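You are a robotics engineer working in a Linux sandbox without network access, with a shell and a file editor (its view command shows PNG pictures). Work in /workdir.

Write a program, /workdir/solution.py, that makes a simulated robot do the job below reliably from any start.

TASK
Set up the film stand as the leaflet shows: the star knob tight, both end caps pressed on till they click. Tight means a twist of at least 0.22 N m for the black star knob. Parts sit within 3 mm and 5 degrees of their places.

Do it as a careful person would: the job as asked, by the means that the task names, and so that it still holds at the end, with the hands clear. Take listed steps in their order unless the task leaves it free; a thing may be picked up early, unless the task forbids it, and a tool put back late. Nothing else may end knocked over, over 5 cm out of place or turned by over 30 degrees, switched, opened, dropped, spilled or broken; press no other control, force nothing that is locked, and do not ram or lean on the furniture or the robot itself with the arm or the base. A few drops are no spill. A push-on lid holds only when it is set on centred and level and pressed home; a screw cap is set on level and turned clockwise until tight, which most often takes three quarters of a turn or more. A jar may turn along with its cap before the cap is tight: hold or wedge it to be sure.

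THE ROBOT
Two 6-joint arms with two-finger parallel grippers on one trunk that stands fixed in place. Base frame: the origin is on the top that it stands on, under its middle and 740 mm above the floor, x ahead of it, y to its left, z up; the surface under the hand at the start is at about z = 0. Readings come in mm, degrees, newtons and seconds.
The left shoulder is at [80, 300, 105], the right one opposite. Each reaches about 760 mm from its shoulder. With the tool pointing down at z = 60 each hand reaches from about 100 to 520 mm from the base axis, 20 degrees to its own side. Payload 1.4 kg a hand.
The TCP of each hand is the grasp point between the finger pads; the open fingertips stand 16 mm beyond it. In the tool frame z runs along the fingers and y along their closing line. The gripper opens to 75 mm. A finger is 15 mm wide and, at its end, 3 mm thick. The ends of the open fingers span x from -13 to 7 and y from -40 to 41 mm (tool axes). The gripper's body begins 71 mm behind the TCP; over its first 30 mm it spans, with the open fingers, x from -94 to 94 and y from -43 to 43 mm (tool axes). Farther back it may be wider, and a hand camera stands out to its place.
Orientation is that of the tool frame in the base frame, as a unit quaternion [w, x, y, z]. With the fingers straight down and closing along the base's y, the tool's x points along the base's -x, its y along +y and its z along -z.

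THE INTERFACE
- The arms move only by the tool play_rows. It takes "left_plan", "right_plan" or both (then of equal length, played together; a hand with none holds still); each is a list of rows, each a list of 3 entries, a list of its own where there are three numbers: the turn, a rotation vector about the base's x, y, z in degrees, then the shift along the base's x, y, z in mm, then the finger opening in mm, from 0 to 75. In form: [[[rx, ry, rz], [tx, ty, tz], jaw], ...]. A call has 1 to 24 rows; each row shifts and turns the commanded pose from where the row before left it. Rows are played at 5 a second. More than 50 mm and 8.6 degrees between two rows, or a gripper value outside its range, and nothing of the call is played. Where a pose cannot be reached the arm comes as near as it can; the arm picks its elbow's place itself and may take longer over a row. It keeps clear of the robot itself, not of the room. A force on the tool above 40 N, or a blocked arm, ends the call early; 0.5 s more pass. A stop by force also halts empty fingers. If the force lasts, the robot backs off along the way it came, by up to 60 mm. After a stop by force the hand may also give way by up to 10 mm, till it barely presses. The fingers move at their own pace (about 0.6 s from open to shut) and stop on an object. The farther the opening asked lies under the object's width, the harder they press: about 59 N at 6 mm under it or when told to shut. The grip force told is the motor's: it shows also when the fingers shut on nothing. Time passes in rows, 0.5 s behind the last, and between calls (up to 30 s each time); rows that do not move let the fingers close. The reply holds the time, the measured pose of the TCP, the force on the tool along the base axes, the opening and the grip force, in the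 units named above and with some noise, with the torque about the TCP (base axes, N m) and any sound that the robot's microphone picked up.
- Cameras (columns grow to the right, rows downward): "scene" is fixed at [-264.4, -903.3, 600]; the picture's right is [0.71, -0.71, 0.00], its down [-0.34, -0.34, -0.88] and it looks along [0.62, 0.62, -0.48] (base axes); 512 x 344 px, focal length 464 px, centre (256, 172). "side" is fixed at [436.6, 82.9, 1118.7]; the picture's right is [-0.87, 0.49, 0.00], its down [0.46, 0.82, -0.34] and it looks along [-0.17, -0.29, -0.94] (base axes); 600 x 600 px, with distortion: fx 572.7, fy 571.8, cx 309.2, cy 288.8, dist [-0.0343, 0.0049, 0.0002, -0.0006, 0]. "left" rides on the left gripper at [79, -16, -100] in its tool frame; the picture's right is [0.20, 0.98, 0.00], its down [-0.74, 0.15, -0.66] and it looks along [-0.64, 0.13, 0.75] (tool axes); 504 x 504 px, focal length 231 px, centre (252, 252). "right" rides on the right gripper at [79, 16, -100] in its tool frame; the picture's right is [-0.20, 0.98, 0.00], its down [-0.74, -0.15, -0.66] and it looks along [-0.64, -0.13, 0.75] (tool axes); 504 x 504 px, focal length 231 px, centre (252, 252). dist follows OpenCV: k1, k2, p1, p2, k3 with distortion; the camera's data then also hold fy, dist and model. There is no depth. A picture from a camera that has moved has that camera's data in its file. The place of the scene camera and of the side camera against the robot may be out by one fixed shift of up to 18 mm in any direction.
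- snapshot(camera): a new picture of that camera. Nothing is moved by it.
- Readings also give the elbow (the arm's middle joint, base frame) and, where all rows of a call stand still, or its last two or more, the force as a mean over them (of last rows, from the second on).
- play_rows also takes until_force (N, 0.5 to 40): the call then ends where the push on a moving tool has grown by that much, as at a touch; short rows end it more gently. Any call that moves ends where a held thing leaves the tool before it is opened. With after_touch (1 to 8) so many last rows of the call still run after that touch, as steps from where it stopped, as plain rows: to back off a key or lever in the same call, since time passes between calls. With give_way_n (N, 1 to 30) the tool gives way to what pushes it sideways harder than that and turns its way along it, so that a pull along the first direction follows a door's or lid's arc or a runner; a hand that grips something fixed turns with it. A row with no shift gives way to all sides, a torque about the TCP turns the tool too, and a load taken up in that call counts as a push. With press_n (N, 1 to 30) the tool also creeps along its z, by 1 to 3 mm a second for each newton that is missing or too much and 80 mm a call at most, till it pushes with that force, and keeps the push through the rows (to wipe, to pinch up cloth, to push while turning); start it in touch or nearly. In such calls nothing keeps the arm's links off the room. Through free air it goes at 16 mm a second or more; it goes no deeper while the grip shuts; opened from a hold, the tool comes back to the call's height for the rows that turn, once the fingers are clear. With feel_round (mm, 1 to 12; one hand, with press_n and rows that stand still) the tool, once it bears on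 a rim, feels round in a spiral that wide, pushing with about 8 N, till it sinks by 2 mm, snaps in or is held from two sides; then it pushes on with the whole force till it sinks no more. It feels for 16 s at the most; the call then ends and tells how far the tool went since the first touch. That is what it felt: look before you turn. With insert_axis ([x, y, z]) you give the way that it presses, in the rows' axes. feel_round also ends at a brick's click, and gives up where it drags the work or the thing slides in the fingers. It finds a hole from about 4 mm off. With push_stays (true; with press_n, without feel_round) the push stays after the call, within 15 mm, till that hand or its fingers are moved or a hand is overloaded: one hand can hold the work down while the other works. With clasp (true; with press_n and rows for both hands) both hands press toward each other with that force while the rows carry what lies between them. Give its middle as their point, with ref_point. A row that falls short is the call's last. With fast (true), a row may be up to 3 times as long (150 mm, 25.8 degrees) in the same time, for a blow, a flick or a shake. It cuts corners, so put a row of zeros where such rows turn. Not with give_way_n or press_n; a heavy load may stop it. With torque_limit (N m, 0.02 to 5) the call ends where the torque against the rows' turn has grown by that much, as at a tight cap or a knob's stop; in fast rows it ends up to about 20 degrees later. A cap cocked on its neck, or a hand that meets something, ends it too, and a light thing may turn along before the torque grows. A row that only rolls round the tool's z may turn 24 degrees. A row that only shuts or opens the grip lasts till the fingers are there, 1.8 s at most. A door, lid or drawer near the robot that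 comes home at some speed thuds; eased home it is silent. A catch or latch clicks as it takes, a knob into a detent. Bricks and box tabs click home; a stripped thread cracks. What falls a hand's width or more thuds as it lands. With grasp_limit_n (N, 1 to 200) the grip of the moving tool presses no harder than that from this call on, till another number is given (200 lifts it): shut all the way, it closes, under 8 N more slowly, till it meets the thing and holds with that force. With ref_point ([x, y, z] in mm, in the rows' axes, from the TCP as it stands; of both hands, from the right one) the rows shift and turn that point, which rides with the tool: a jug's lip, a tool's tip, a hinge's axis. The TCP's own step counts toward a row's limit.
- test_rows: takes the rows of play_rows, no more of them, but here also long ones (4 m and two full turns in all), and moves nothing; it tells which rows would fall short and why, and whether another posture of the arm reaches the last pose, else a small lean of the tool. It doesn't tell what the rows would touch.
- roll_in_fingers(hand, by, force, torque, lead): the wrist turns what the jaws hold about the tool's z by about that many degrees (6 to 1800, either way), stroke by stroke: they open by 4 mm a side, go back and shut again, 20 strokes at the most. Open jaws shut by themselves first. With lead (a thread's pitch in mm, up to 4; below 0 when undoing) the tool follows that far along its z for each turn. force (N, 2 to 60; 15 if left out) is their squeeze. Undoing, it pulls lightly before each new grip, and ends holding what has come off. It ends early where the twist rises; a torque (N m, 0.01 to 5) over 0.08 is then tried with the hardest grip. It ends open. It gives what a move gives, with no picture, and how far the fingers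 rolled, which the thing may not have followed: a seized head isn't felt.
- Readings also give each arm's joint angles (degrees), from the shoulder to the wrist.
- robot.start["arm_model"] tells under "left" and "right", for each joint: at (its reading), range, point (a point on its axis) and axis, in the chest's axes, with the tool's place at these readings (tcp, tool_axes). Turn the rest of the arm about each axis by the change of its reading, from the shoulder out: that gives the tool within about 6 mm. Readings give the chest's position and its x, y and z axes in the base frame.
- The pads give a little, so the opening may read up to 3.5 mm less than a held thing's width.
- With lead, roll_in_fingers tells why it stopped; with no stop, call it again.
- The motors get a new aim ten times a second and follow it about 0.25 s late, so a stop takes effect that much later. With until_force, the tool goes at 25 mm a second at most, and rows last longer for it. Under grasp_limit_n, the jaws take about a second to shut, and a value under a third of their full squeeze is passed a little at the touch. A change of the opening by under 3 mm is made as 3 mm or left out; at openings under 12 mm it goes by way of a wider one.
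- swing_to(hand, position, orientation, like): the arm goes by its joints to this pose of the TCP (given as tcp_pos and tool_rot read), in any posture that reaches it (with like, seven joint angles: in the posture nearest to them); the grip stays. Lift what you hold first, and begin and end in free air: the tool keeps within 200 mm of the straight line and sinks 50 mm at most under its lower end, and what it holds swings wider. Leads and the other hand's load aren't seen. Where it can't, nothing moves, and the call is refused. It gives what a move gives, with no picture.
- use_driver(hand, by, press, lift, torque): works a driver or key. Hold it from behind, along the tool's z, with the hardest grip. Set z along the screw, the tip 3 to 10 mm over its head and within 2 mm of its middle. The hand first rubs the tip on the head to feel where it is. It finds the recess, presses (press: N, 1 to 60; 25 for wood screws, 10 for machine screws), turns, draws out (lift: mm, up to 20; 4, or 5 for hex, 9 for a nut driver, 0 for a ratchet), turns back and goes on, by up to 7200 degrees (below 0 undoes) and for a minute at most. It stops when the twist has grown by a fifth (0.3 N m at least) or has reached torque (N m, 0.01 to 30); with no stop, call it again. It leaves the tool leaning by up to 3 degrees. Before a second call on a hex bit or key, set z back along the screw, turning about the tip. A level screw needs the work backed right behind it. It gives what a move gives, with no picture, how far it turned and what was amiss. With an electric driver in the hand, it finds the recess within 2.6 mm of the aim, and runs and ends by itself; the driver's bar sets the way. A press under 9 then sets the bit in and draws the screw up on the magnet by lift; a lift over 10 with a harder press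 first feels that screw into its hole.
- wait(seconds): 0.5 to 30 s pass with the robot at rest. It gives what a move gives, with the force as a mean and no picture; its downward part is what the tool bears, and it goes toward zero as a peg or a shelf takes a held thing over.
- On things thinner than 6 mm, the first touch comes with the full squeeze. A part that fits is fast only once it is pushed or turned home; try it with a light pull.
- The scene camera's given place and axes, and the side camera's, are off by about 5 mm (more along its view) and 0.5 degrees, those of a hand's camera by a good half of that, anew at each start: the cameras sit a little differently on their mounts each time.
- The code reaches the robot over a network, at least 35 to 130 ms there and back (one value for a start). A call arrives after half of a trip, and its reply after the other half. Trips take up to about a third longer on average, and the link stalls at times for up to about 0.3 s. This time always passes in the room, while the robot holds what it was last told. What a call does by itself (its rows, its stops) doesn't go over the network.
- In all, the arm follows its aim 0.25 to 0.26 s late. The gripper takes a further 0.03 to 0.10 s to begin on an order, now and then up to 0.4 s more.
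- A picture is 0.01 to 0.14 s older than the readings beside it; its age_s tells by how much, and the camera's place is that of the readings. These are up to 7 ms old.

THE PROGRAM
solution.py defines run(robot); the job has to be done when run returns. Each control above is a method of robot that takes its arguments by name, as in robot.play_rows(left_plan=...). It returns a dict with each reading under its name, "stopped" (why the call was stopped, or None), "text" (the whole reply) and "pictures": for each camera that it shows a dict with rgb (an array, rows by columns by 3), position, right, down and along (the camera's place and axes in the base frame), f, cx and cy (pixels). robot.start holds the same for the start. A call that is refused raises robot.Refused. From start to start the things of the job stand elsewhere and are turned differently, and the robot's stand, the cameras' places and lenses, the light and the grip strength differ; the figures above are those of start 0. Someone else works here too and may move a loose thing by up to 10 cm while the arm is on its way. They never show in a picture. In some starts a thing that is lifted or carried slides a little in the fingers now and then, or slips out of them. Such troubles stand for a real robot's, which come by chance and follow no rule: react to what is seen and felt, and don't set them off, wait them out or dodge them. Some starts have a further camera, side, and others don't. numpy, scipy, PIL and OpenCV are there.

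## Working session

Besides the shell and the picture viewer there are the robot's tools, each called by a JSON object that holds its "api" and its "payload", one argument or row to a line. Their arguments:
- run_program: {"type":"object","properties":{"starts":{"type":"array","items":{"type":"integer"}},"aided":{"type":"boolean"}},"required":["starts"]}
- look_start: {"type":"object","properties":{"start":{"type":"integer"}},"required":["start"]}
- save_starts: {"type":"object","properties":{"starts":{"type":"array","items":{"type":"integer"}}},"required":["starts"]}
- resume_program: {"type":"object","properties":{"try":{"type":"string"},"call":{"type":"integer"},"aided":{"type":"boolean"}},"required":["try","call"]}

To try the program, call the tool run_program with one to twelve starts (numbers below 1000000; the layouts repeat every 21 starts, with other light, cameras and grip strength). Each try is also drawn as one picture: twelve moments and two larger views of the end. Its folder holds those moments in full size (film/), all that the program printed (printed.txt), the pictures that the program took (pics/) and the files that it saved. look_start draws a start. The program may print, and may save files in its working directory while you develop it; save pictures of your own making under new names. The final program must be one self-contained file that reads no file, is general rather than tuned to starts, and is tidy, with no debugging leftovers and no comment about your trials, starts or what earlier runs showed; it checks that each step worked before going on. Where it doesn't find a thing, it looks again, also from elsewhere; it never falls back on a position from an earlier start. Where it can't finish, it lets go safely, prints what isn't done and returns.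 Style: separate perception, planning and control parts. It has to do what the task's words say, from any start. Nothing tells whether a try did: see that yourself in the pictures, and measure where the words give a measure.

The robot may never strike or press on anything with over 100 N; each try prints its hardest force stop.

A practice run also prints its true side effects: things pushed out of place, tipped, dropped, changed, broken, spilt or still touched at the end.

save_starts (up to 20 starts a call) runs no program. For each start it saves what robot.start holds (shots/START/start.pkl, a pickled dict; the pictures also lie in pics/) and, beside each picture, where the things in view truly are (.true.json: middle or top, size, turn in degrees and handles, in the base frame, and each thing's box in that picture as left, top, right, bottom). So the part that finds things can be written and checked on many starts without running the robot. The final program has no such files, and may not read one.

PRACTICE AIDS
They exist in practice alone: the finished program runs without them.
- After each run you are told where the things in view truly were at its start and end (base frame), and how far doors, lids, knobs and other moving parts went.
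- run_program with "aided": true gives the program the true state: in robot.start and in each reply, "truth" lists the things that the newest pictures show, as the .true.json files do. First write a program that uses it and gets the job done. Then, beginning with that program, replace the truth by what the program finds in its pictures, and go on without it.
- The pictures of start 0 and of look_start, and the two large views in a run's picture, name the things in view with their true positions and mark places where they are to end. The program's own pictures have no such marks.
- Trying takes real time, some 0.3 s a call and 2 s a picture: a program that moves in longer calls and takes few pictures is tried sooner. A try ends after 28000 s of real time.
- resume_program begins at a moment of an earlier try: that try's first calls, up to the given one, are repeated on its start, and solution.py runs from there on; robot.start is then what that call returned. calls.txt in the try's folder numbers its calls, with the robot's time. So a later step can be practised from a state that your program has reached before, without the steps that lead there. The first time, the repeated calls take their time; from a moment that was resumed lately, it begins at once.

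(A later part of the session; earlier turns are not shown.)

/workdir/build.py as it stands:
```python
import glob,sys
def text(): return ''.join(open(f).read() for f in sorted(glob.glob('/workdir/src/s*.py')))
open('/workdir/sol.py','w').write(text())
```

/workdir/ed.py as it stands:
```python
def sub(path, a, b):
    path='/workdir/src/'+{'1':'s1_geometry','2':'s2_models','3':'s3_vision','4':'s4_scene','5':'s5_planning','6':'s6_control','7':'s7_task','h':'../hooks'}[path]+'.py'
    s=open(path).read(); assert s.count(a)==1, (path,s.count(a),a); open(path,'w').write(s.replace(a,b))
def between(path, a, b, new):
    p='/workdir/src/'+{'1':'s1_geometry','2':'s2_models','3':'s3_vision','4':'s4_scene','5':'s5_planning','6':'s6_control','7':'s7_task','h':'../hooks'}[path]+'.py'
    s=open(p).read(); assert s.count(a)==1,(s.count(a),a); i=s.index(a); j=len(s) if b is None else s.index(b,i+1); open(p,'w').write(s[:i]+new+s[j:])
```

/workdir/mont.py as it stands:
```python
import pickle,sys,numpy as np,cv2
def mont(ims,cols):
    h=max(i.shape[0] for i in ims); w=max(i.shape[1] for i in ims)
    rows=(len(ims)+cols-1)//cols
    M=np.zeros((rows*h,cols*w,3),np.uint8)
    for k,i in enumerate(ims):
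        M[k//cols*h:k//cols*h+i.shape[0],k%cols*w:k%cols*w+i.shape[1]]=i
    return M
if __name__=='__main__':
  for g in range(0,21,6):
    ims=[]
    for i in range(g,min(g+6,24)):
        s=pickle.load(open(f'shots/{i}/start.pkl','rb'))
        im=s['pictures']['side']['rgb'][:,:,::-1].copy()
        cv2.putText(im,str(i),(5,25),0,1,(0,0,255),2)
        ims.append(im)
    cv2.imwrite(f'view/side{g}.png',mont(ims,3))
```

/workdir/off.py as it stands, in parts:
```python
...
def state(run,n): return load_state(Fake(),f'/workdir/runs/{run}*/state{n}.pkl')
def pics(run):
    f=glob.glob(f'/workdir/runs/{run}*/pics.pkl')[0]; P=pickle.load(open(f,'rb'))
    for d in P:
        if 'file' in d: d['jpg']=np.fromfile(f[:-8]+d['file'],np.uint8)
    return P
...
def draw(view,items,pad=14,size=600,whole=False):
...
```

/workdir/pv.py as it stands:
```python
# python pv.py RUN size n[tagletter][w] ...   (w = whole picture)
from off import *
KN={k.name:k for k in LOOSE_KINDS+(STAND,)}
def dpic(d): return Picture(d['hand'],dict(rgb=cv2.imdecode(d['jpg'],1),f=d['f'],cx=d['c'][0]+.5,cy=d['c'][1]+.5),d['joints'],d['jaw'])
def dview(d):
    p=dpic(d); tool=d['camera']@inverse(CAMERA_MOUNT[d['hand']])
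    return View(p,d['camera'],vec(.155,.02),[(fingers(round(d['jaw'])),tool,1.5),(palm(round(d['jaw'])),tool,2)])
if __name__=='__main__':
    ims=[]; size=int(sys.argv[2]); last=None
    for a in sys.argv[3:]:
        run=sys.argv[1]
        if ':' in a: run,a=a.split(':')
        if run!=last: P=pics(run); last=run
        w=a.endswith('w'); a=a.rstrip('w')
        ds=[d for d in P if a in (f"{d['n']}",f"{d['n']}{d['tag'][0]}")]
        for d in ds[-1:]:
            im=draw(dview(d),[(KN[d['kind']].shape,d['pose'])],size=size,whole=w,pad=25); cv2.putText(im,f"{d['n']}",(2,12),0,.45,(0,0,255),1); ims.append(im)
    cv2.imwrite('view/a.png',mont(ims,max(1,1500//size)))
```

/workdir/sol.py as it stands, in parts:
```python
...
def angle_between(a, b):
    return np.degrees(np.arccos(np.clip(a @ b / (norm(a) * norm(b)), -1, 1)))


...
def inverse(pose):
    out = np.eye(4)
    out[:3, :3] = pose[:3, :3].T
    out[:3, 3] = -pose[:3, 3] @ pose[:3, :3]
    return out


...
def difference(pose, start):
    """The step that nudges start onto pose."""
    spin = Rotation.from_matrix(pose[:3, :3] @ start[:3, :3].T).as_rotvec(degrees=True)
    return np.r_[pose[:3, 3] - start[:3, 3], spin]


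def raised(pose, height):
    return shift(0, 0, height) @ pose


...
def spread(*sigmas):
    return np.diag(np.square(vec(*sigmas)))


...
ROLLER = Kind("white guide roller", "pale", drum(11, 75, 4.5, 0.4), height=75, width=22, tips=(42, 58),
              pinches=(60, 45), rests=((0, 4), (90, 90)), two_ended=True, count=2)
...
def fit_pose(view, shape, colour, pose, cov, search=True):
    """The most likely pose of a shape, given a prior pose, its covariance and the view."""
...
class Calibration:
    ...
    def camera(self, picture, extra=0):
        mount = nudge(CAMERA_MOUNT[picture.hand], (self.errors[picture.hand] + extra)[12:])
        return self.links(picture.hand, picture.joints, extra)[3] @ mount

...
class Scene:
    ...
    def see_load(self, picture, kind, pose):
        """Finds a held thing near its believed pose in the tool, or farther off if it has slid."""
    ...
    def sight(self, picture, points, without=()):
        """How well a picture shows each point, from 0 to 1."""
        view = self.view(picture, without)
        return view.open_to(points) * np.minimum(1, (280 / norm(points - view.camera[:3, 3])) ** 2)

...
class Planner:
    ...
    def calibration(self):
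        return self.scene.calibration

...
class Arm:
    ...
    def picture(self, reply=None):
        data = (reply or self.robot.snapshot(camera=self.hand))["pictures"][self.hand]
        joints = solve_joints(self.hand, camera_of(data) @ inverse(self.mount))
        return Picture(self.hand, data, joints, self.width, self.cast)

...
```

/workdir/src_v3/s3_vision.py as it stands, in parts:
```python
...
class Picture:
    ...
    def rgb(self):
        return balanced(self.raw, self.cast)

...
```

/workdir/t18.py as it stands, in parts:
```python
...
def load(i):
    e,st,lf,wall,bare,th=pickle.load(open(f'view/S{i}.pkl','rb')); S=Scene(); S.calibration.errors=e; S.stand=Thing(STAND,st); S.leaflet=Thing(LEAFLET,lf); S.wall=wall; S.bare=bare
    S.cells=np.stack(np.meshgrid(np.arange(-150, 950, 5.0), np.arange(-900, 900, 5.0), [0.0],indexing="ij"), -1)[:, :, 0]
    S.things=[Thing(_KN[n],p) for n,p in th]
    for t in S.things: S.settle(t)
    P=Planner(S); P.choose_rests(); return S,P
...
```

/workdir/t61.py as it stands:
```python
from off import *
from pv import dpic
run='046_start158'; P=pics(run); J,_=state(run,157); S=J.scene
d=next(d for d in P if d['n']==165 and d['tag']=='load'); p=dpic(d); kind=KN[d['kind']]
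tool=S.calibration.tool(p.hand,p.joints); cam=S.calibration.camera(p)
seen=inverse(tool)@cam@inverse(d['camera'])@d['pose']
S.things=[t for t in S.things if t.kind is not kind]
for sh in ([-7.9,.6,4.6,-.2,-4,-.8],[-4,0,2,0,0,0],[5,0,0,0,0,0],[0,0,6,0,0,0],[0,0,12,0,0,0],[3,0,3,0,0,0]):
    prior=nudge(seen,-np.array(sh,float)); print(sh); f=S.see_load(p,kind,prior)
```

```bash
cd /workdir; python - <<'E'
from ed import *
between('4','    def see_load(self','    def sight(self','''    def see_load(self, picture, kind, pose):
        """Finds a held thing near its believed pose in the tool, or farther off if it has clearly slid or tilted."""
        view, tool = self.view(picture), self.calibration.tool(picture.hand, picture.joints)
        axes, pose = block_diag(tool[:3, :3], tool[:3, :3]), tool @ pose
        doubt = self.calibration.doubt(picture, pose, in_hand=True)[1]
        firm = spread(1.5, 0.3, 1.5, 0.4, 1.5, 0.4)
        loose = spread(5, 0.5, 5, 1, 8, 6 if kind.symmetry else 1)
        fits = [fit_pose(view, kind.shape, kind.colour, pose, axes @ firm @ axes.T + doubt)]
        fits += [fit_pose(view, kind.shape, kind.colour, raised(pose, -slide), axes @ loose @ axes.T + doubt)
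                 for slide in np.arange(0, 0.6 * kind.height, 12)]
        fit = max(fits, key=lambda fit: fit.support + 0.1 * (fit is fits[0])
                  - angle_between(fit.pose[:3, 2], pose[:3, 2]) / 70)
        return fit if fit.support > 0.5 else None

''')
E
python -W ignore t61.py; for r in 045_start157 046_start160 051_start304 051_start307; do echo $r; grep -n "load white\|SETBACK\|PLAN white\|sunk" runs/$r/log.txt | cut -c1-170 | sed -n '1,60p' | grep -B3 -A6 "SETBACK"; done
```

```text
[-7.9, 0.6, 4.6, -0.2, -4, -0.8]
[157 0s] load black star knob s0.79 sh0.71 shift [-7.8  0.6  4.5 -0.1 -4.  -0.7] at [  92.45 -363.31   54.61]
[-4, 0, 2, 0, 0, 0]
[157 0s] load black star knob s0.77 sh0.71 shift [-3.  -0.   0.7 -0.1  0.8  0.1] at [  91.46 -362.35   55.06]
[5, 0, 0, 0, 0, 0]
[157 0s] load black star knob s0.70 sh0.71 shift [ 3.9  0.3  1.3 -0.1 -1.2  0.1] at [  94.01 -364.3    54.07]
[0, 0, 6, 0, 0, 0]
[157 0s] load black star knob s0.78 sh0.72 shift [ 1.1  0.   4.6 -0.2  0.7  0.1] at [  91.38 -362.21   55.15]
[0, 0, 12, 0, 0, 0]
[157 0s] load black star knob s0.79 sh0.70 shift [-0.1  0.3 12.1 -0.6 -0.  -0.4] at [  92.88 -363.29   54.5 ]
[3, 0, 3, 0, 0, 0]
[157 0s] load black star knob s0.71 sh0.73 shift [ 2.8  0.1  3.2 -0.1 -0.5  0.1] at [  92.87 -363.5    54.53]
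045_start157
60:[115 237s] sunk 9.1 [-0.3  0. ]
61:[115 237s] sunk 9.1 [-0.3  0. ]
63:[116 240s] sunk 66.5 [0.79 0.27]
75:[129 258s] SETBACK the black film roll slipped out of the fingers
111:[170 333s] sunk 8.2 [ 0.39 -0.51]
112:[170 333s] sunk 8.2 [ 0.39 -0.51]
114:[171 337s] sunk 88.8 [-0.67  1.47]
133:[191 361s] sunk 9.5 [-0.14  0.82]
134:[191 361s] sunk 9.5 [-0.14  0.82]
136:[192 364s] sunk 53.3 [0.39 0.54]
--
225:[371 734s] load white guide roller s0.83 sh0.63 shift [-0.2  0.1 -1.9  0.1 -0.5 -0. ] at [  17.76 -297.19   48.23]
227:[373 736s] load white guide roller s0.77 sh0.60 shift [-0.1 -0.  -1.8 -0.1  0.9  0.1] at [   6.73 -101.5   120.14]
228:[375 738s] load white guide roller s0.85 sh0.59 shift [ 2.   0.  -4.5 -0.5 10.6  0.3] at [-20.97 -32.69 124.7 ]
229:[375 738s] SETBACK the white guide roller does not sit well in the fingers
230:[376 738s] load white guide roller s0.87 sh0.57 shift [ 0.2  0.1 -0.2 -0.1  0.   0.1] at [-21.24 -32.52 124.75]
231:[378 746s] load white guide roller s0.93 sh0.59 shift [-0.1  0.1  0.4 -0.3 -0.   0.3] at [ 25.57 231.82  29.43]
234:[382 751s] PLAN white guide roller [234.12 -14.95   0.  ] right tilt 8 cost 2.4 lift 107/107 back 0 skew 0 from 0deg/tool 8
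239:[390 761s] load white guide roller s0.92 sh0.58 shift [-0.6  0.1  0.   0.1 -0.3 -0. ] at [ 38.02 232.47  47.79]
241:[392 766s] load white guide roller s0.63 sh0.56 shift [-0.5  0.1  0.4 -0.4  0.3  0.1] at [-69.59  16.25 192.32]
242:[394 768s] load white guide roller s0.76 sh0.57 shift [-0.8  0.   1.   0.1  0.8 -0. ] at [-19.65 -28.55 118.18]
046_start160
183:[270 527s] load white guide roller s0.76 sh0.61 shift [-0.5  0.3 -0.6 -0.  -0.   0.1] at [ -20.79 -406.55   57.4 ]
185:[272 532s] load white guide roller s0.82 sh0.60 shift [-0.5  0.4 -0.6 -0.   1.5  0.1] at [  -7.81 -101.8   137.8 ]
186:[274 534s] load white guide roller s0.79 sh0.57 shift [ 1.4  0.2 -3.3  0.3  9.2 -0.3] at [-24.63 -31.89 122.73]
187:[274 534s] SETBACK the white guide roller does not sit well in the fingers
188:[275 534s] load white guide roller s0.77 sh0.57 shift [ 0.  0. -0.  0.  0. -0.] at [-24.68 -31.87 122.74]
189:[277 539s] load white guide roller s0.92 sh0.58 shift [-0.6  0.   0.8  0.1 -0.1 -0.1] at [-142.5  -244.18   32.79]
192:[281 545s] PLAN white guide roller [232.62  -5.63   0.  ] left tilt 16 cost 2.8 lift 107/107 back 0 skew 0 from 0deg/tool 16
197:[289 554s] load white guide roller s0.80 sh0.56 shift [-1.3  0.3  0.3  0.5  1.7 -0.1] at [-135.97 -255.06   50.92]
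199:[291 558s] load white guide roller s0.81 sh0.57 shift [-1.1  0.2 -0.5  0.   0.4  0. ] at [ -44.25 -108.31  123.56]
200:[293 560s] load white guide roller s0.66 sh0.57 shift [-1.   0.3 -0.5  0.1  0.5  0. ] at [-17.8  -30.61 123.83]
051_start304
9:[57 114s] PLAN white guide roller [ 232.7  -254.06   11.  ] right tilt 30 cost 5.4 lift 30/30 back 0 skew 0.0 from 90deg/tool 30 PARK [264.76 105.93  11.  ] at 90deg
14:[65 154s] load white guide roller s0.75 sh0.85 shift [-0.5  0.2 -1.1  0.   0.8  0.1] at [-135.11   63.06   60.83]
16:[67 160s] load white guide roller s0.78 sh0.85 shift [-0.6  0.2 -1.   0.1  1.   0.2] at [ 91.21 316.31  42.15]
27:[81 195s] SETBACK the cork brake disc is not where it was
52:[106 235s] sunk 7.8 [0.18 0.69]
53:[106 235s] sunk 7.8 [0.18 0.69]
55:[107 239s] sunk 66.9 [ 0.11 -0.16]
74:[127 266s] sunk 9.5 [ 0.06 -0.21]
75:[127 266s] sunk 9.5 [ 0.06 -0.21]
77:[128 269s] sunk 68.5 [0.11 0.96]
--
213:[305 645s] load white guide roller s0.79 sh0.63 shift [-0.5  0.1 -1.7 -0.4  1.9  0.3] at [  15.73 -296.06   48.05]
215:[307 648s] load white guide roller s0.76 sh0.65 shift [-0.4 -0.  -2.4  0.   0.7 -0. ] at [   5.26 -102.69  121.49]
216:[309 650s] load white guide roller s0.81 sh0.61 shift [ 1.5  0.1 -4.9 -0.5 10.5  0.3] at [-24.53 -29.3  122.66]
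217:[309 650s] SETBACK the white guide roller does not sit well in the fingers
218:[310 650s] load white guide roller s0.81 sh0.61 shift [ 0. -0. -0. -0.  0. -0.] at [-24.57 -29.28 122.67]
219:[312 659s] load white guide roller s0.84 sh0.61 shift [ 0.4  0.1 -0.3 -0.1 -0.1  0.1] at [ 23.79 230.86  30.7 ]
222:[316 664s] PLAN white guide roller [232.91 -15.61   0.  ] right tilt 8 cost 2.4 lift 107/107 back 0 skew 0 from 0deg/tool 8
227:[324 675s] load white guide roller s0.90 sh0.55 shift [-0.4  0.1  0.7  0.1  0.3 -0. ] at [ 36.43 235.25  45.01]
229:[326 679s] load white guide roller s0.61 sh0.55 shift [-0.8  0.1  2.4 -0.5  2.4  0.1] at [-69.48  12.25 190.29]
230:[328 681s] load white guide roller s0.79 sh0.55 shift [-0.3  0.3  0.6  0.1  0.5 -0. ] at [-21.3  -26.86 119.22]
051_start307
17:[67 138s] SETBACK the cork brake disc slipped out of the fingers
43:[93 184s] sunk 7.5 [0.02 0.04]
44:[93 184s] sunk 7.5 [0.02 0.04]
46:[94 187s] sunk 68.9 [1.   0.16]
65:[114 213s] sunk 7.4 [-0.39  0.16]
66:[114 213s] sunk 7.4 [-0.39  0.16]
68:[115 216s] sunk 67.0 [-0.13  0.72]
```

```bash
cd /workdir; cat > t62.py <<'E'
from off import *
from pv import dpic
ims=[]
for run,ns in (('045_start157',(371,373,375,378)),('051_start304',(305,307,309,312))):
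    P=pics(run)
    for n in ns:
        d=next(d for d in P if d['n']==n and d['tag']=='load'); p=dpic(d)
        ims.append(cv2.resize(p.rgb[130:330,160:340,::-1].clip(0,255).astype(np.uint8),None,fx=2,fy=2,interpolation=cv2.INTER_CUBIC))
cv2.imwrite('view/a.png',np.vstack([np.hstack(ims[:4]),np.hstack(ims[4:])]))
E
python -W ignore t62.py
```

```text
(no output)
```

View /workdir/view/a.png

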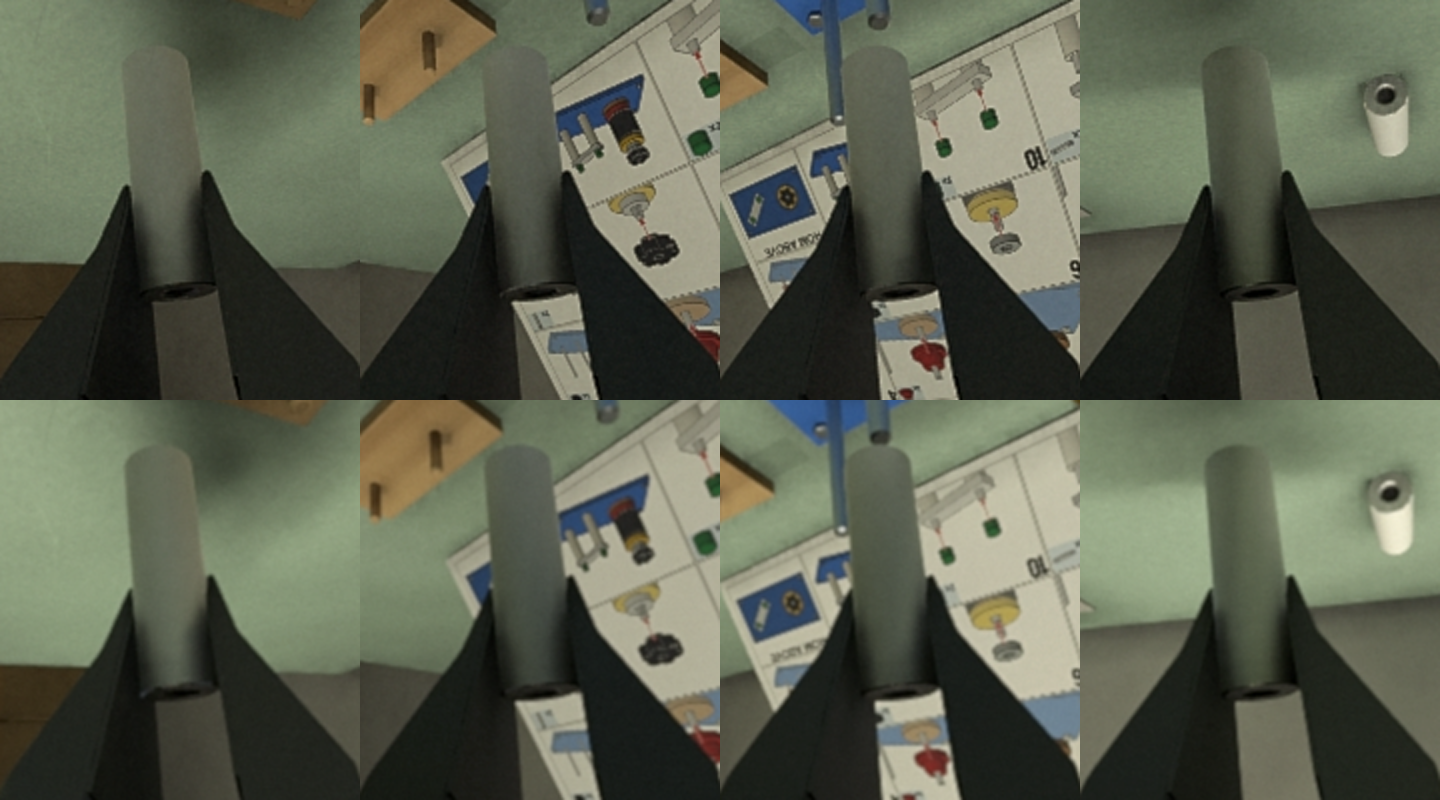

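```bash
cd /workdir; sed -n 217,246p runs/045_start157/log.txt | cut -c1-220; echo; sed -n 205,232p runs/051_start304/log.txt | cut -c1-220; echo;  sed -n 176,186p runs/046_start160/log.txt | cut -c1-220; grep -n "white guide roller" runs/051_start307/log.txt | cut -c1-200 | tail -22
```

```text
[363 723s] seat 0 black star knob s0.85 sh0.99 n84 [ 1.1 -0.  -1.1]
[363 723s] seat 14.0 black star knob s0.86 sh0.99 n84 [ 0.9 -0.2 -0.7]
[363 723s] STATE fitted black star knob
[363 723s] PLAN white guide roller [ 641.81 -408.83    0.  ] right tilt 32 cost 10.0 lift 107/107 back 45 skew 0 from 0deg/tool 32
[365 727s] obs white guide roller s0.72 sh1.00 [ 646.1 -409.5   -0.4] [ 646.1 -409.5   -0.4]
[367 729s] obs white guide roller s0.66 sh1.00 [ 644.7 -408.8    0.9] [ 644.5 -408.9    0.4]
[368 731s]    r 6 [ 10.6  -2.1 -17.2] {'until_force': 12} [637.7, -407.3, 66.8] F [-5.5, 1.5, -1.7] M [0.0, -0.07, -0.07] w 38.8 []
[369 732s] grip 20.7
[371 734s] load white guide roller s0.83 sh0.63 shift [-0.2  0.1 -1.9  0.1 -0.5 -0. ] at [  17.76 -297.19   48.23]
[371 734s] STATE taken white guide roller
[373 736s] load white guide roller s0.77 sh0.60 shift [-0.1 -0.  -1.8 -0.1  0.9  0.1] at [   6.73 -101.5   120.14]
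[375 738s] load white guide roller s0.85 sh0.59 shift [ 2.   0.  -4.5 -0.5 10.6  0.3] at [-20.97 -32.69 124.7 ]
[375 738s] SETBACK the white guide roller does not sit well in the fingers
[376 738s] load white guide roller s0.87 sh0.57 shift [ 0.2  0.1 -0.2 -0.1  0.   0.1] at [-21.24 -32.52 124.75]
[378 746s] load white guide roller s0.93 sh0.59 shift [-0.1  0.1  0.4 -0.3 -0.   0.3] at [ 25.57 231.82  29.43]
[380 748s]    r 4 [ 0.9  0.2 -8.8] {'until_force': 8} [218.3, -12.3, 72.5] F [-1.0, -0.6, 4.4] M [-0.07, 0.06, 0.0] w 20.7 []
[382 751s] STATE recovered
[382 751s] PLAN white guide roller [234.12 -14.95   0.  ] right tilt 8 cost 2.4 lift 107/107 back 0 skew 0 from 0deg/tool 8
[384 755s] obs white guide roller s0.95 sh1.00 [234.6 -12.   -0.3] [234.7 -12.   -0.3]
[386 757s] obs white guide roller s0.92 sh1.00 [233.8 -11.2  -0.2] [234.2 -11.7  -0.2]
[387 758s]    r 5 [ -0.8   1.  -18.4] {'until_force': 12} [226.8, 3.4, 65.6] F [0.6, -0.8, 0.6] M [-0.03, 0.0, 0.0] w 38.8 []
[388 760s] grip 20.6
[390 761s] load white guide roller s0.92 sh0.58 shift [-0.6  0.1  0.   0.1 -0.3 -0. ] at [ 38.02 232.47  47.79]
[390 761s] STATE taken white guide roller
[392 766s] load white guide roller s0.63 sh0.56 shift [-0.5  0.1  0.4 -0.4  0.3  0.1] at [-69.59  16.25 192.32]
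[394 768s] load white guide roller s0.76 sh0.57 shift [-0.8  0.   1.   0.1  0.8 -0. ] at [-19.65 -28.55 118.18]
[394 768s] obs film stand s0.98 sh0.45 [ 371.6 -204.2   -0. ] [ 371.7 -202.8    0. ]
[394 768s] load white guide roller s0.81 sh0.56 shift [ 0.   0.   0.  -0.1 -0.  -0. ] at [-19.2  -28.47 118.1 ]
[396 769s] load white guide roller s0.79 sh0.57 shift [-0.1  0.   0.4  0.1  0.4 -0. ] at [-22.47 -29.97 114.46]
[396 769s] obs film stand s0.98 sh0.45 [ 371.6 -203.8    0.1] [ 371.6 -203.     0. ]

[297 625s] seat 0 black star knob s0.76 sh0.96 n82 [ 2.2  0.7 -1.7]
[297 625s] seat 14.0 black star knob s0.77 sh0.96 n81 [ 1.9  0.5 -1.3]
[297 625s] STATE fitted black star knob
[297 625s] PLAN white guide roller [ 645.27 -408.57    0.  ] right tilt 32 cost 9.9 lift 107/107 back 45 skew 0 from 0deg/tool 32
[299 638s] obs white guide roller s0.73 sh1.00 [ 649.6 -407.6    0.4] [ 649.5 -407.6    0.3]
[301 640s] obs white guide roller s0.75 sh1.00 [ 648.4 -406.7    1.4] [ 648.1 -407.     1.1]
[302 642s]    r 6 [ 14.8  -2.5 -16.3] {'until_force': 12} [640.3, -408.7, 65.2] F [-7.4, 1.1, -2.2] M [-0.04, -0.04, -0.02] w 38.7 []
[303 643s] grip 20.6
[305 645s] load white guide roller s0.79 sh0.63 shift [-0.5  0.1 -1.7 -0.4  1.9  0.3] at [  15.73 -296.06   48.05]
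[305 645s] STATE taken white guide roller
[307 648s] load white guide roller s0.76 sh0.65 shift [-0.4 -0.  -2.4  0.   0.7 -0. ] at [   5.26 -102.69  121.49]
[309 650s] load white guide roller s0.81 sh0.61 shift [ 1.5  0.1 -4.9 -0.5 10.5  0.3] at [-24.53 -29.3  122.66]
[309 650s] SETBACK the white guide roller does not sit well in the fingers
[310 650s] load white guide roller s0.81 sh0.61 shift [ 0. -0. -0. -0.  0. -0.] at [-24.57 -29.28 122.67]
[312 659s] load white guide roller s0.84 sh0.61 shift [ 0.4  0.1 -0.3 -0.1 -0.1  0.1] at [ 23.79 230.86  30.7 ]
[314 661s]    r 4 [ -0.8  -0.8 -10.2] {'until_force': 8} [216.5, -11.2, 72.7] F [-1.0, -1.0, 4.5] M [-0.1, 0.06, -0.01] w 20.6 []
[316 664s] STATE recovered
[316 664s] PLAN white guide roller [232.91 -15.61   0.  ] right tilt 8 cost 2.4 lift 107/107 back 0 skew 0 from 0deg/tool 8
[318 668s] obs white guide roller s0.96 sh1.00 [232.9 -12.   -0.3] [232.9 -12.1  -0.3]
[320 670s] obs white guide roller s0.89 sh1.00 [232.9 -11.4  -0.6] [233.  -11.7  -0.6]
[321 672s]    r 5 [ -0.5   2.1 -18.9] {'until_force': 12} [223.1, 3.2, 65.0] F [0.6, -0.5, 0.8] M [-0.03, 0.04, -0.01] w 38.7 []
[322 673s] grip 20.3
[324 675s] load white guide roller s0.90 sh0.55 shift [-0.4  0.1  0.7  0.1  0.3 -0. ] at [ 36.43 235.25  45.01]
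[324 675s] STATE taken white guide roller
[326 679s] load white guide roller s0.61 sh0.55 shift [-0.8  0.1  2.4 -0.5  2.4  0.1] at [-69.48  12.25 190.29]
[328 681s] load white guide roller s0.79 sh0.55 shift [-0.3  0.3  0.6  0.1  0.5 -0. ] at [-21.3  -26.86 119.22]
[328 681s] obs film stand s0.95 sh0.47 [ 374.2 -202.3   -0. ] [ 374.3 -201.4    0. ]
[328 681s] load white guide roller s0.79 sh0.55 shift [ 0.  0. -0. -0.  0. -0.] at [-21.03 -26.79 119.19]

[262 515s] seat 14.0 black star knob s0.78 sh0.99 n90 [0.2 0.5 0.1]
[262 515s] STATE fitted black star knob
[262 515s] PLAN white guide roller [ 350.36 -157.08    0.  ] left tilt 32 cost 5.3 lift 107/107 back 0 skew 0 from 0deg/tool 32
[264 521s] obs white guide roller s0.77 sh1.00 [ 351.2 -159.7    0.6] [ 351.2 -159.6    0.4]
[266 523s] obs white guide roller s0.82 sh1.00 [ 349.5 -160.2    1.6] [ 350.2 -159.7    0.9]
[267 524s]    l 5 [ -1.4   0.5 -16. ] {'until_force': 12} [350.3, -154.8, 60.1] F [1.2, -1.6, 0.8] M [0.01, 0.04, -0.02] w 38.8 []
[268 526s] grip 20.4
[270 527s] load white guide roller s0.76 sh0.61 shift [-0.5  0.3 -0.6 -0.  -0.   0.1] at [ -20.79 -406.55   57.4 ]
[270 527s] STATE taken white guide roller
[272 532s] load white guide roller s0.82 sh0.60 shift [-0.5  0.4 -0.6 -0.   1.5  0.1] at [  -7.81 -101.8   137.8 ]
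[274 534s] load white guide roller s0.79 sh0.57 shift [ 1.4  0.2 -3.3  0.3  9.2 -0.3] at [-24.63 -31.89 122.73]
215:[301 591s] seat 0 white guide roller s0.89 sh0.88 n107 [0.1 0.3 0.4]
216:[301 591s] seat 96.0 white guide roller s0.38 sh1.00 n159 [ -2.2  -5.2 105. ]
217:[301 591s] STATE fitted white guide roller
218:[301 591s] PLAN white guide roller [327.8    1.25  11.  ] left tilt 53 cost 16.3 lift 30/30 back 0 skew 0 from 90deg/tool 37 PARK [230.  20.   0.] at 0deg
219:[303 599s] obs white guide roller s0.91 sh1.00 [395.8  25.7  12. ] [395.8  25.8  11.9]
220:[305 601s] obs white guide roller s0.98 sh1.00 [396.4  26.6  12.6] [396.   26.2  12.4]
223:[309 606s] load white guide roller s0.88 sh0.81 shift [ 3.2  2.4  0.1 -0.4  7.   1.7] at [  27.73 -221.23   60.87]
224:[309 606s] STATE taken white guide roller
225:[311 612s] load white guide roller s0.92 sh0.81 shift [ 2.4  2.4  0.3 -0.7  1.5  1.6] at [-142.12 -221.87   30.91]
227:[315 618s] PLAN white guide roller [231.44  19.7    0.  ] left tilt 16 cost 2.7 lift 107/107 back 0 skew 0 from 0deg/tool 16
228:[317 621s] obs white guide roller s0.83 sh1.00 [231.1  20.3   0.2] [231.1  20.4   0.1]
229:[319 623s] obs white guide roller s0.87 sh1.00 [232.1  20.   -0.5] [231.8  20.2  -0.5]
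232:[323 628s] load white guide roller s0.78 sh0.59 shift [-0.8  1.   0.1 -0.7 -0.2  0.4] at [-137.1  -227.22   48.25]
233:[323 628s] STATE taken white guide roller
234:[325 631s] load white guide roller s0.81 sh0.59 shift [-0.6  1.   0.4 -0.2  1.   0.2] at [ -37.47 -142.21  122.02]
235:[327 633s] load white guide roller s0.67 sh0.59 shift [-0.6  0.9  0.3 -0.   0.8  0.1] at [ 20.34 -74.11 118.51]
237:[327 633s] load white guide roller s0.64 sh0.59 shift [-0.2  0.1  0.3 -0.1  0.2  0. ] at [ 20.61 -74.14 118.28]
238:[329 635s] load white guide roller s0.71 sh0.57 shift [ 0.3 -0.  -0.8 -0.3 -0.1  0.1] at [ 17.18 -73.31 115.55]
240:[329 635s] load white guide roller s0.73 sh0.58 shift [ 0.   0.  -0.1 -0.1  0.   0.1] at [ 17.14 -73.28 115.6 ]
246:[336 647s] seat 0 white guide roller s0.97 sh0.84 n87 [-0.4 -0.3  0.6]
247:[336 647s] seat 96.0 white guide roller s0.27 sh1.00 n160 [  0.8   4.1 106. ]
248:[336 647s] STATE fitted white guide roller
```

```bash
cd /workdir; cat > t62.py <<'E'
from off import *
from pv import dpic
ims=[]
for run,n0,n1,st in (('045_start157',371,378,371),('046_start160',270,277,270)):
    P=pics(run); J,_=state(run,st); S=J.scene
    d=next(d for d in P if d['n']==n1 and d['tag']=='load'); p=dpic(d)
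    tool=S.calibration.tool(p.hand,p.joints); cam=S.calibration.camera(p)
    seen=inverse(tool)@cam@inverse(d['camera'])@d['pose']; nom=J.arms[p.hand].load.pose
    print(difference(seen,nom))
    v=S.view(p)
    for pose in (nom,seen):
        axes=block_diag(tool[:3,:3],tool[:3,:3])
        f=fit_pose(v,ROLLER.shape,'pale',tool@pose,axes@spread(3,.5,3,.5,.1,.4)@axes.T); print(f.support,difference(inverse(tool)@f.pose,pose))
        ims.append(cv2.resize(draw(v,[(ROLLER.shape,f.pose)],size=900),(450,900)))
cv2.imwrite('view/a.png',np.hstack(ims))
E
python -W ignore t62.py
```

```text
[ 2.04  0.17 -4.31 -0.92 10.53  0.64]
0.7184466019417476 [ 0.86  0.22 -4.56  0.03  0.04 -0.01]
0.8924731182795699 [-0.14  0.07  0.13 -0.25 -0.    0.16]
[ 0.9   0.19 -2.52  0.52  9.16 -0.39]
0.8181818181818182 [-0.55  0.36 -0.71 -0.13  0.01  0.09]
0.8913043478260869 [-0.26 -0.05  0.24  0.2   0.   -0.1 ]
```

View /workdir/view/a.png

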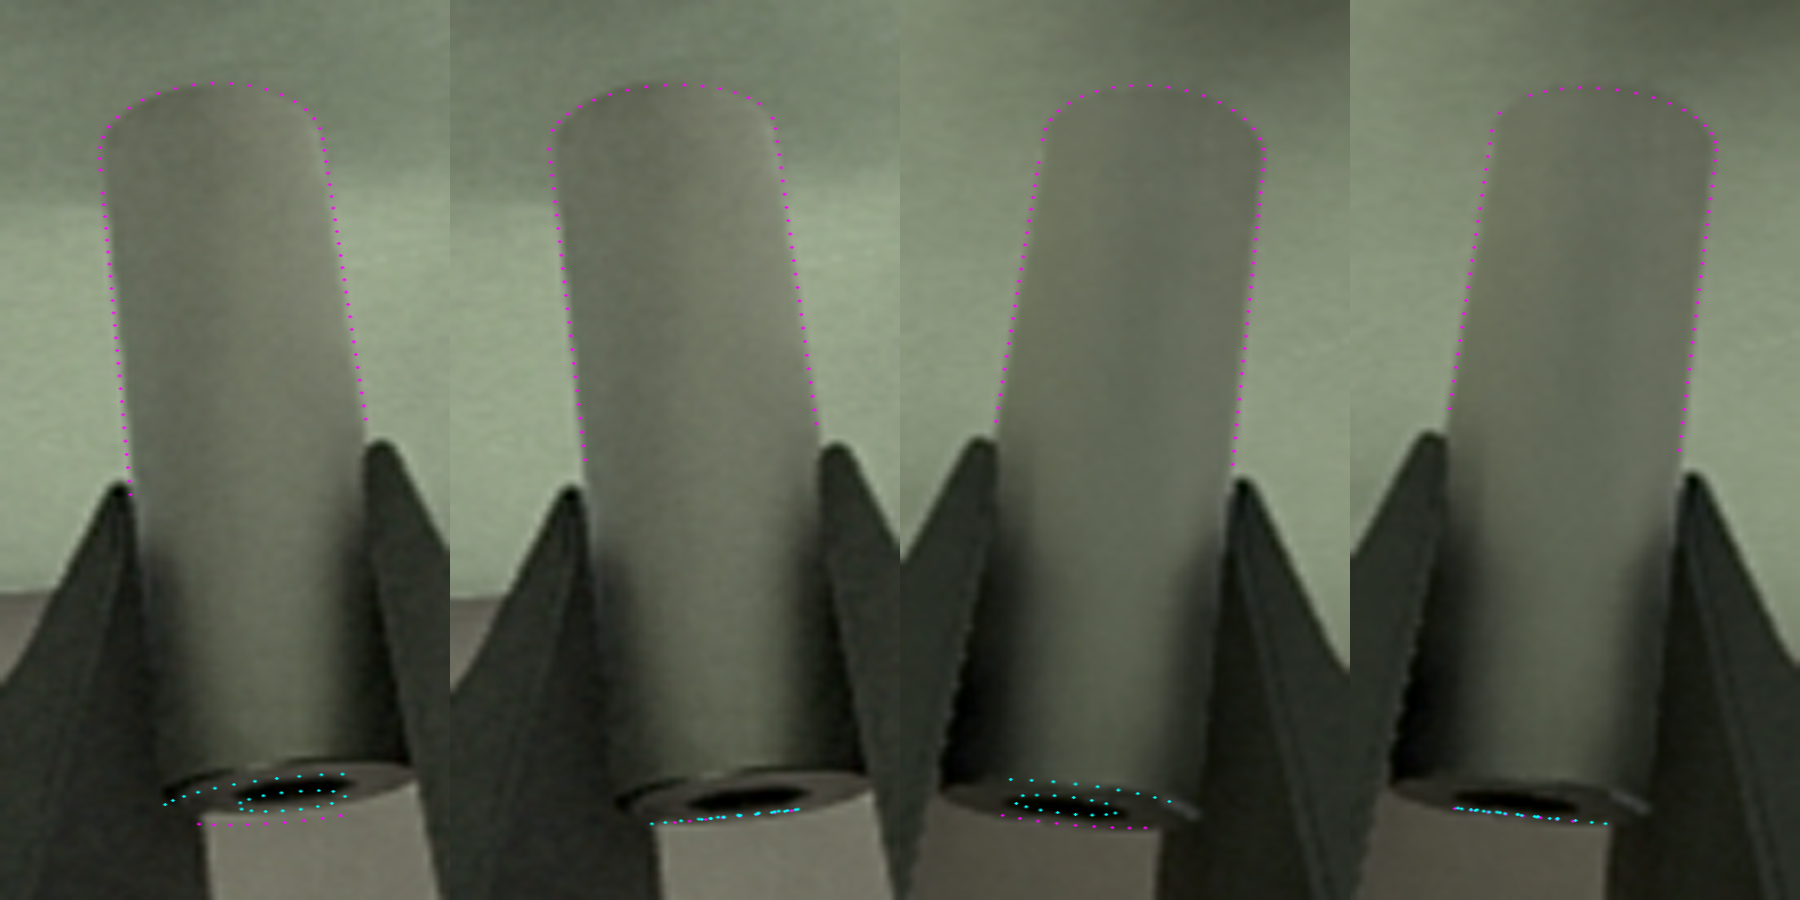

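```bash
cd /workdir; grep -n "SETBACK\|PLAN\|parts\|obs green\|STATE" runs/051_start303/log.txt | cut -c1-200 | tail -48
```

```text
317:[421 816s] PLAN None
318:[421 816s] PLAN None
319:[421 816s] PLAN drag green end cap [321.  47.   8.] ('left', array([ 36., -34.,   0.]), 8)
320:[424 854s] obs green end cap s0.98 sh1.00 [330.1  48.3   6.5] [330.1  48.3   6.6]
324:[432 866s] obs green end cap None [367.7  12.5   6.6]
326:[432 866s] SETBACK the green end cap is not where it was
328:[434 870s] STATE recovered
330:[437 878s] parts 12 [] | green end cap [318.  40.   8.] a90 q0.90 
331:[437 878s] STATE inspect
334:[443 895s] parts 12 [] | green end cap [318.  39.   8.] a90 q0.85  | again
335:[443 895s] STATE inspected
336:[443 895s] PLAN None
337:[443 895s] PLAN green end cap [326.22  39.53   8.  ] left tilt 6 cost 17.6 lift 30/30 back 0 skew 0.0 from 90deg/tool 6 PARK [344.44  14.24   8.  ] at 90deg
338:[446 932s] obs green end cap s1.00 sh1.00 [324.1  40.9   7.2] [324.1  40.9   7.2]
339:[446 932s] SETBACK the green end cap can't be taken as planned
341:[447 935s] STATE recovered
342:[447 935s] PLAN None
343:[447 935s] PLAN None
344:[447 935s] PLAN drag green end cap [316.  40.   7.] ('left', array([ 43., -26.,   0.]), 8)
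345:[449 969s] obs green end cap s0.81 sh1.00 [321.7  37.9   6.7] [321.7  37.9   6.7]
349:[457 981s] obs green end cap None [363.5  10.2   6.7]
351:[457 981s] SETBACK the green end cap is not where it was
353:[459 985s] STATE recovered
355:[462 993s] parts 12 [] | green end cap [318.  40.   8.] a90 q0.82 
356:[462 993s] STATE inspect
359:[467 1008s] parts 12 [] | green end cap [319.  40.   8.] a90 q0.86  | again
360:[467 1008s] STATE inspected
361:[467 1008s] PLAN None
362:[467 1008s] PLAN green end cap [311.4   39.11   8.  ] left tilt 6 cost 22.9 lift 30/30 back 0 skew 0.0 from 90deg/tool 6 PARK [344.44  14.24   8.  ] at 90deg
363:[470 1045s] obs green end cap s0.78 sh1.00 [309.   39.5   7.2] [309.   39.5   7.3]
364:[472 1047s] obs green end cap s0.78 sh1.00 [309.5  38.9   6.5] [309.4  39.2   6.6]
368:[476 1051s] STATE taken green end cap
371:[482 1062s] STATE inspect
374:[488 1080s] parts 12 [] | green end cap [353.  22.   8.] a90 q0.96  | again
375:[488 1080s] STATE inspected
376:[488 1080s] PLAN green end cap [357.17  29.31   8.  ] right tilt 32 cost 8.0 lift 30/30 back 0 skew 0.0 from 90deg/tool 46 PARK [ 228.44 -160.58    1.56] at 12deg
377:[491 1103s] obs green end cap s1.00 sh1.00 [359.3  31.5   8.2] [359.3  31.5   8.1]
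378:[493 1105s] obs green end cap s1.00 sh1.00 [359.5  31.1   8.8] [359.2  31.    8.6]
382:[497 1109s] STATE taken green end cap
385:[504 1122s] STATE inspect
388:[510 1139s] parts 12 [] | green end cap [ 231. -162.    8.] a0 q0.95  | again
389:[510 1139s] STATE inspected
390:[510 1139s] PLAN green end cap [ 230.65 -161.61    0.  ] right tilt 16 cost 2.7 lift 21/21 back 0 skew 0 from 0deg/tool 16
391:[512 1146s] obs green end cap s1.00 sh1.00 [ 232.9 -162.2   -0.6] [ 232.9 -162.2   -0.5]
392:[514 1148s] obs green end cap s1.00 sh1.00 [ 233.6 -162.4   -0.8] [ 233.4 -162.3   -0.8]
396:[518 1153s] STATE taken green end cap
411:[532 1170s] STATE fitted green end cap
413:[533 1173s] STATE recovered
```

```bash
cd /workdir; sed -n 290,327p runs/051_start303/log.txt | cut -c1-230; sed -n 344,351p runs/051_start303/log.txt | cut -c1-230; tail -3 runs/051_start303/log.txt; python -W ignore pv.py 051_start303 450 410ow 424ow 449ow 457ow
```

```text
[396 741s] ODD l 7 [ -0.2   0.5 -11. ] {'until_force': 8} [294.7, 154.3, 123.6] F [-1.1, 1.2, -1.1] M [0.05, -0.01, 0.03] w 14.7 ["stopped in row 7 (left hand): the force on the tool changed by as much as was asked; the commanded 
[396 741s] sunk 4.6 [ 1.52 -0.4 ]
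[397 742s] ODD l 3 [-1.5  0.3 -5.3] {'until_force': 8} [295.5, 153.8, 121.5] F [0.1, 1.4, -1.0] M [0.0, 0.03, -0.03] w 14.7 ["stopped in row 3 (left hand): the force on the tool changed by as much as was asked; the commanded pose 
[398 744s] ODD l 8 [0 0 0] {'press_n': 12} [295.6, 154.2, 113.5] F [3.0, -2.9, 15.8] M [-0.06, 0.07, 0.04] w 14.7 ['heard: snap']
[398 744s] sunk 14.6 [ 2.47 -0.41]
[401 747s] seat 0 green end cap s1.00 sh0.59 n27 [-0.1 -0.9 -3. ]
[401 747s] seat 10.0 green end cap s1.00 sh0.61 n28 [-0.9 -0.6 -1.8]
[401 747s] STATE fitted green end cap
[401 747s] PLAN None
[401 747s] PLAN None
[401 747s] PLAN drag green end cap [327.  57.   8.] ('left', array([ 27., -42.,   0.]), 8)
[403 780s] obs green end cap s0.98 sh1.00 [334.   54.3   6.6] [334.   54.4   6.7]
[404 781s] grip 0.0
[407 786s]    l 8 [0 0 0] {'press_n': 5} [330.3, 57.5, 33.1] F [1.5, -1.3, 7.0] M [0.01, 0.03, 0.0] w 0.0 []
[408 789s]    l 14 [ 26.7 -42.2   0.3] {'press_n': 5} [356.6, 18.0, 17.8] F [0.2, 0.8, 5.9] M [-0.05, 0.05, 0.02] w 0.0 []
[411 791s] obs green end cap None [362.6  12.6   6.7]
[411 791s] LOSE green end cap [362.59  12.6    6.68]
[411 791s] SETBACK the green end cap is not where it was
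[413 795s]    l 4 [ 0.2  0.5 40. ] {'until_force': 15} [360.5, 16.2, 104.4] F [-3.7, 3.1, -1.4] M [-0.01, 0.01, -0.01] w 15.0 []
[413 795s] STATE recovered
[416 802s] look right [54. -0. 80. 75. -0. 60.]
[416 802s] parts 12 [] | green end cap [322.  46.   8.] a0 q0.85 
[416 802s] STATE inspect
[418 808s] look right [ 45.  18.  99.  43.   5. -92.]
[421 816s] look right [58. 37. 58. 84.  2. 95.]
[421 816s] parts 12 [] | green end cap [321.  47.   8.] a90 q0.92  | again
[421 816s] STATE inspected
[421 816s] PLAN None
[421 816s] PLAN None
[421 816s] PLAN drag green end cap [321.  47.   8.] ('left', array([ 36., -34.,   0.]), 8)
[424 854s] obs green end cap s0.98 sh1.00 [330.1  48.3   6.5] [330.1  48.3   6.6]
[425 856s] grip 0.0
[428 860s]    l 8 [0 0 0] {'press_n': 5} [325.7, 51.3, 33.5] F [-1.2, 1.0, 4.7] M [-0.04, 0.01, 0.02] w 0.0 []
[429 864s]    l 14 [ 36.4 -34.3   0.1] {'press_n': 5} [360.6, 17.5, 18.0] F [-0.3, -0.3, 3.9] M [-0.03, 0.01, -0.01] w 0.0 []
[432 866s] obs green end cap None [367.7  12.5   6.6]
[432 866s] LOSE green end cap [367.67  12.51   6.62]
[432 866s] SETBACK the green end cap is not where it was
[434 870s]    l 4 [ 0.2  0.5 40. ] {'until_force': 15} [364.2, 16.0, 104.5] F [-3.0, 2.3, -1.9] M [-0.02, -0.01, -0.03] w 15.0 []
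[447 935s] PLAN drag green end cap [316.  40.   7.] ('left', array([ 43., -26.,   0.]), 8)
[449 969s] obs green end cap s0.81 sh1.00 [321.7  37.9   6.7] [321.7  37.9   6.7]
[450 970s] grip 0.0
[453 975s]    l 8 [0 0 0] {'press_n': 5} [313.1, 35.5, 32.9] F [1.7, -1.0, 8.4] M [0.02, 0.0, 0.05] w 0.0 []
[454 978s]    l 14 [ 42.7 -25.9  -0. ] {'press_n': 5} [345.5, 13.8, 17.9] F [-6.1, 2.7, 7.4] M [-0.02, -0.04, -0.04] w 0.0 []
[457 981s] obs green end cap None [363.5  10.2   6.7]
[457 981s] LOSE green end cap [363.54  10.18   6.69]
[457 981s] SETBACK the green end cap is not where it was
[533 1173s]    r 12 [ 0.6  0.  34.3] {'until_force': 15} [289.1, 90.8, 168.4] F [0.9, 0.2, -0.7] M [-0.01, -0.05, -0.02] w 32.8 []
[533 1173s] STATE recovered
[535 1178s] real 1630 cpu 655 MB 188
```

View /workdir/view/a.png

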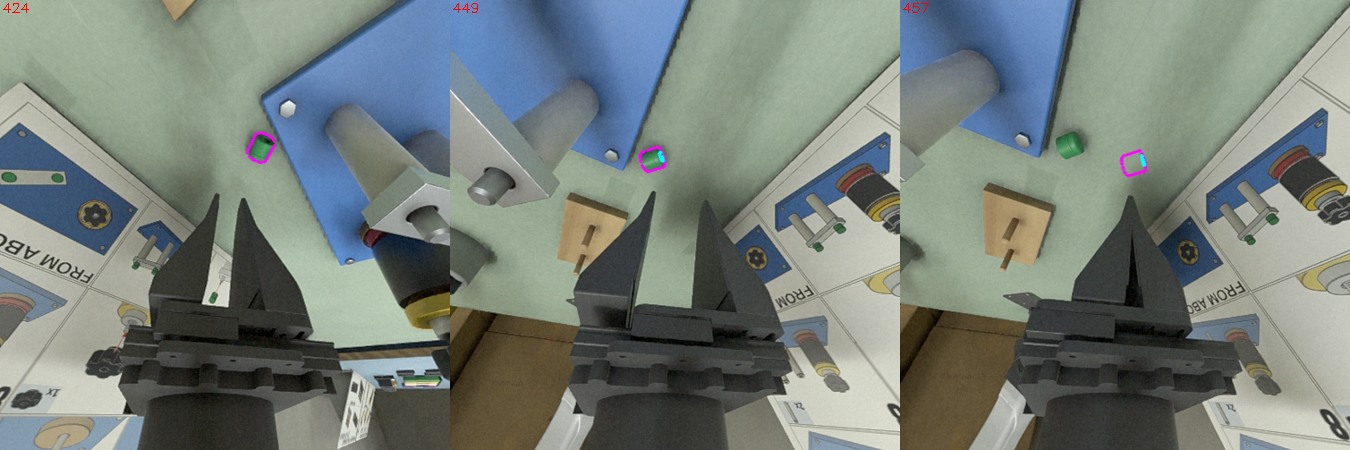

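```bash
cd /workdir; cat mk.sh; cat x1.py; echo ----; cat x2.py; grep -n "^ *40[0-2]\b" runs/051_start303/calls.txt | cut -c1-150; ls runs/051_start303/state4*.pkl
```

```text
cd /workdir; python build.py; cat sol.py $1 hooks.py > solution.py; python -c "import solution"
_seen = {}
def _choose(kind):
    n = _seen[kind] = _seen.get(kind, 0) + 1
    if n in ((1, 3) if kind.count == 2 else (1,)) and _rng.random() < 0.75:
        return float(_rng.choice([40, 70, 110, 160, 900]))
_run0 = run
def run(robot):
    global _rng
    _seen.clear(); _rng = np.random.default_rng(int(abs(robot.start['left_tcp_pos'][0] * 1000 + robot.start['right_tcp_pos'][2] * 10)))
    if not _R.get('injected'): inject(_choose); _R['injected'] = 1
    _run0(robot)
----

def run(robot):
    J = Job(robot); J.survey(); _R['v'] = 1
    J.insist(STEPS[0]); J.insist(STEPS[1]); J.withdraw()
400:400 746.8 s play_rows
401:401 746.9 s snapshot
402:402 779.5 s play_rows
runs/051_start303/state401.pkl
runs/051_start303/state413.pkl
runs/051_start303/state416.pkl
runs/051_start303/state421.pkl
runs/051_start303/state434.pkl
runs/051_start303/state437.pkl
runs/051_start303/state443.pkl
runs/051_start303/state447.pkl
runs/051_start303/state459.pkl
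runs/051_start303/state462.pkl
runs/051_start303/state467.pkl
runs/051_start303/state476.pkl
runs/051_start303/state482.pkl
runs/051_start303/state488.pkl
runs/051_start303/state497.pkl
```

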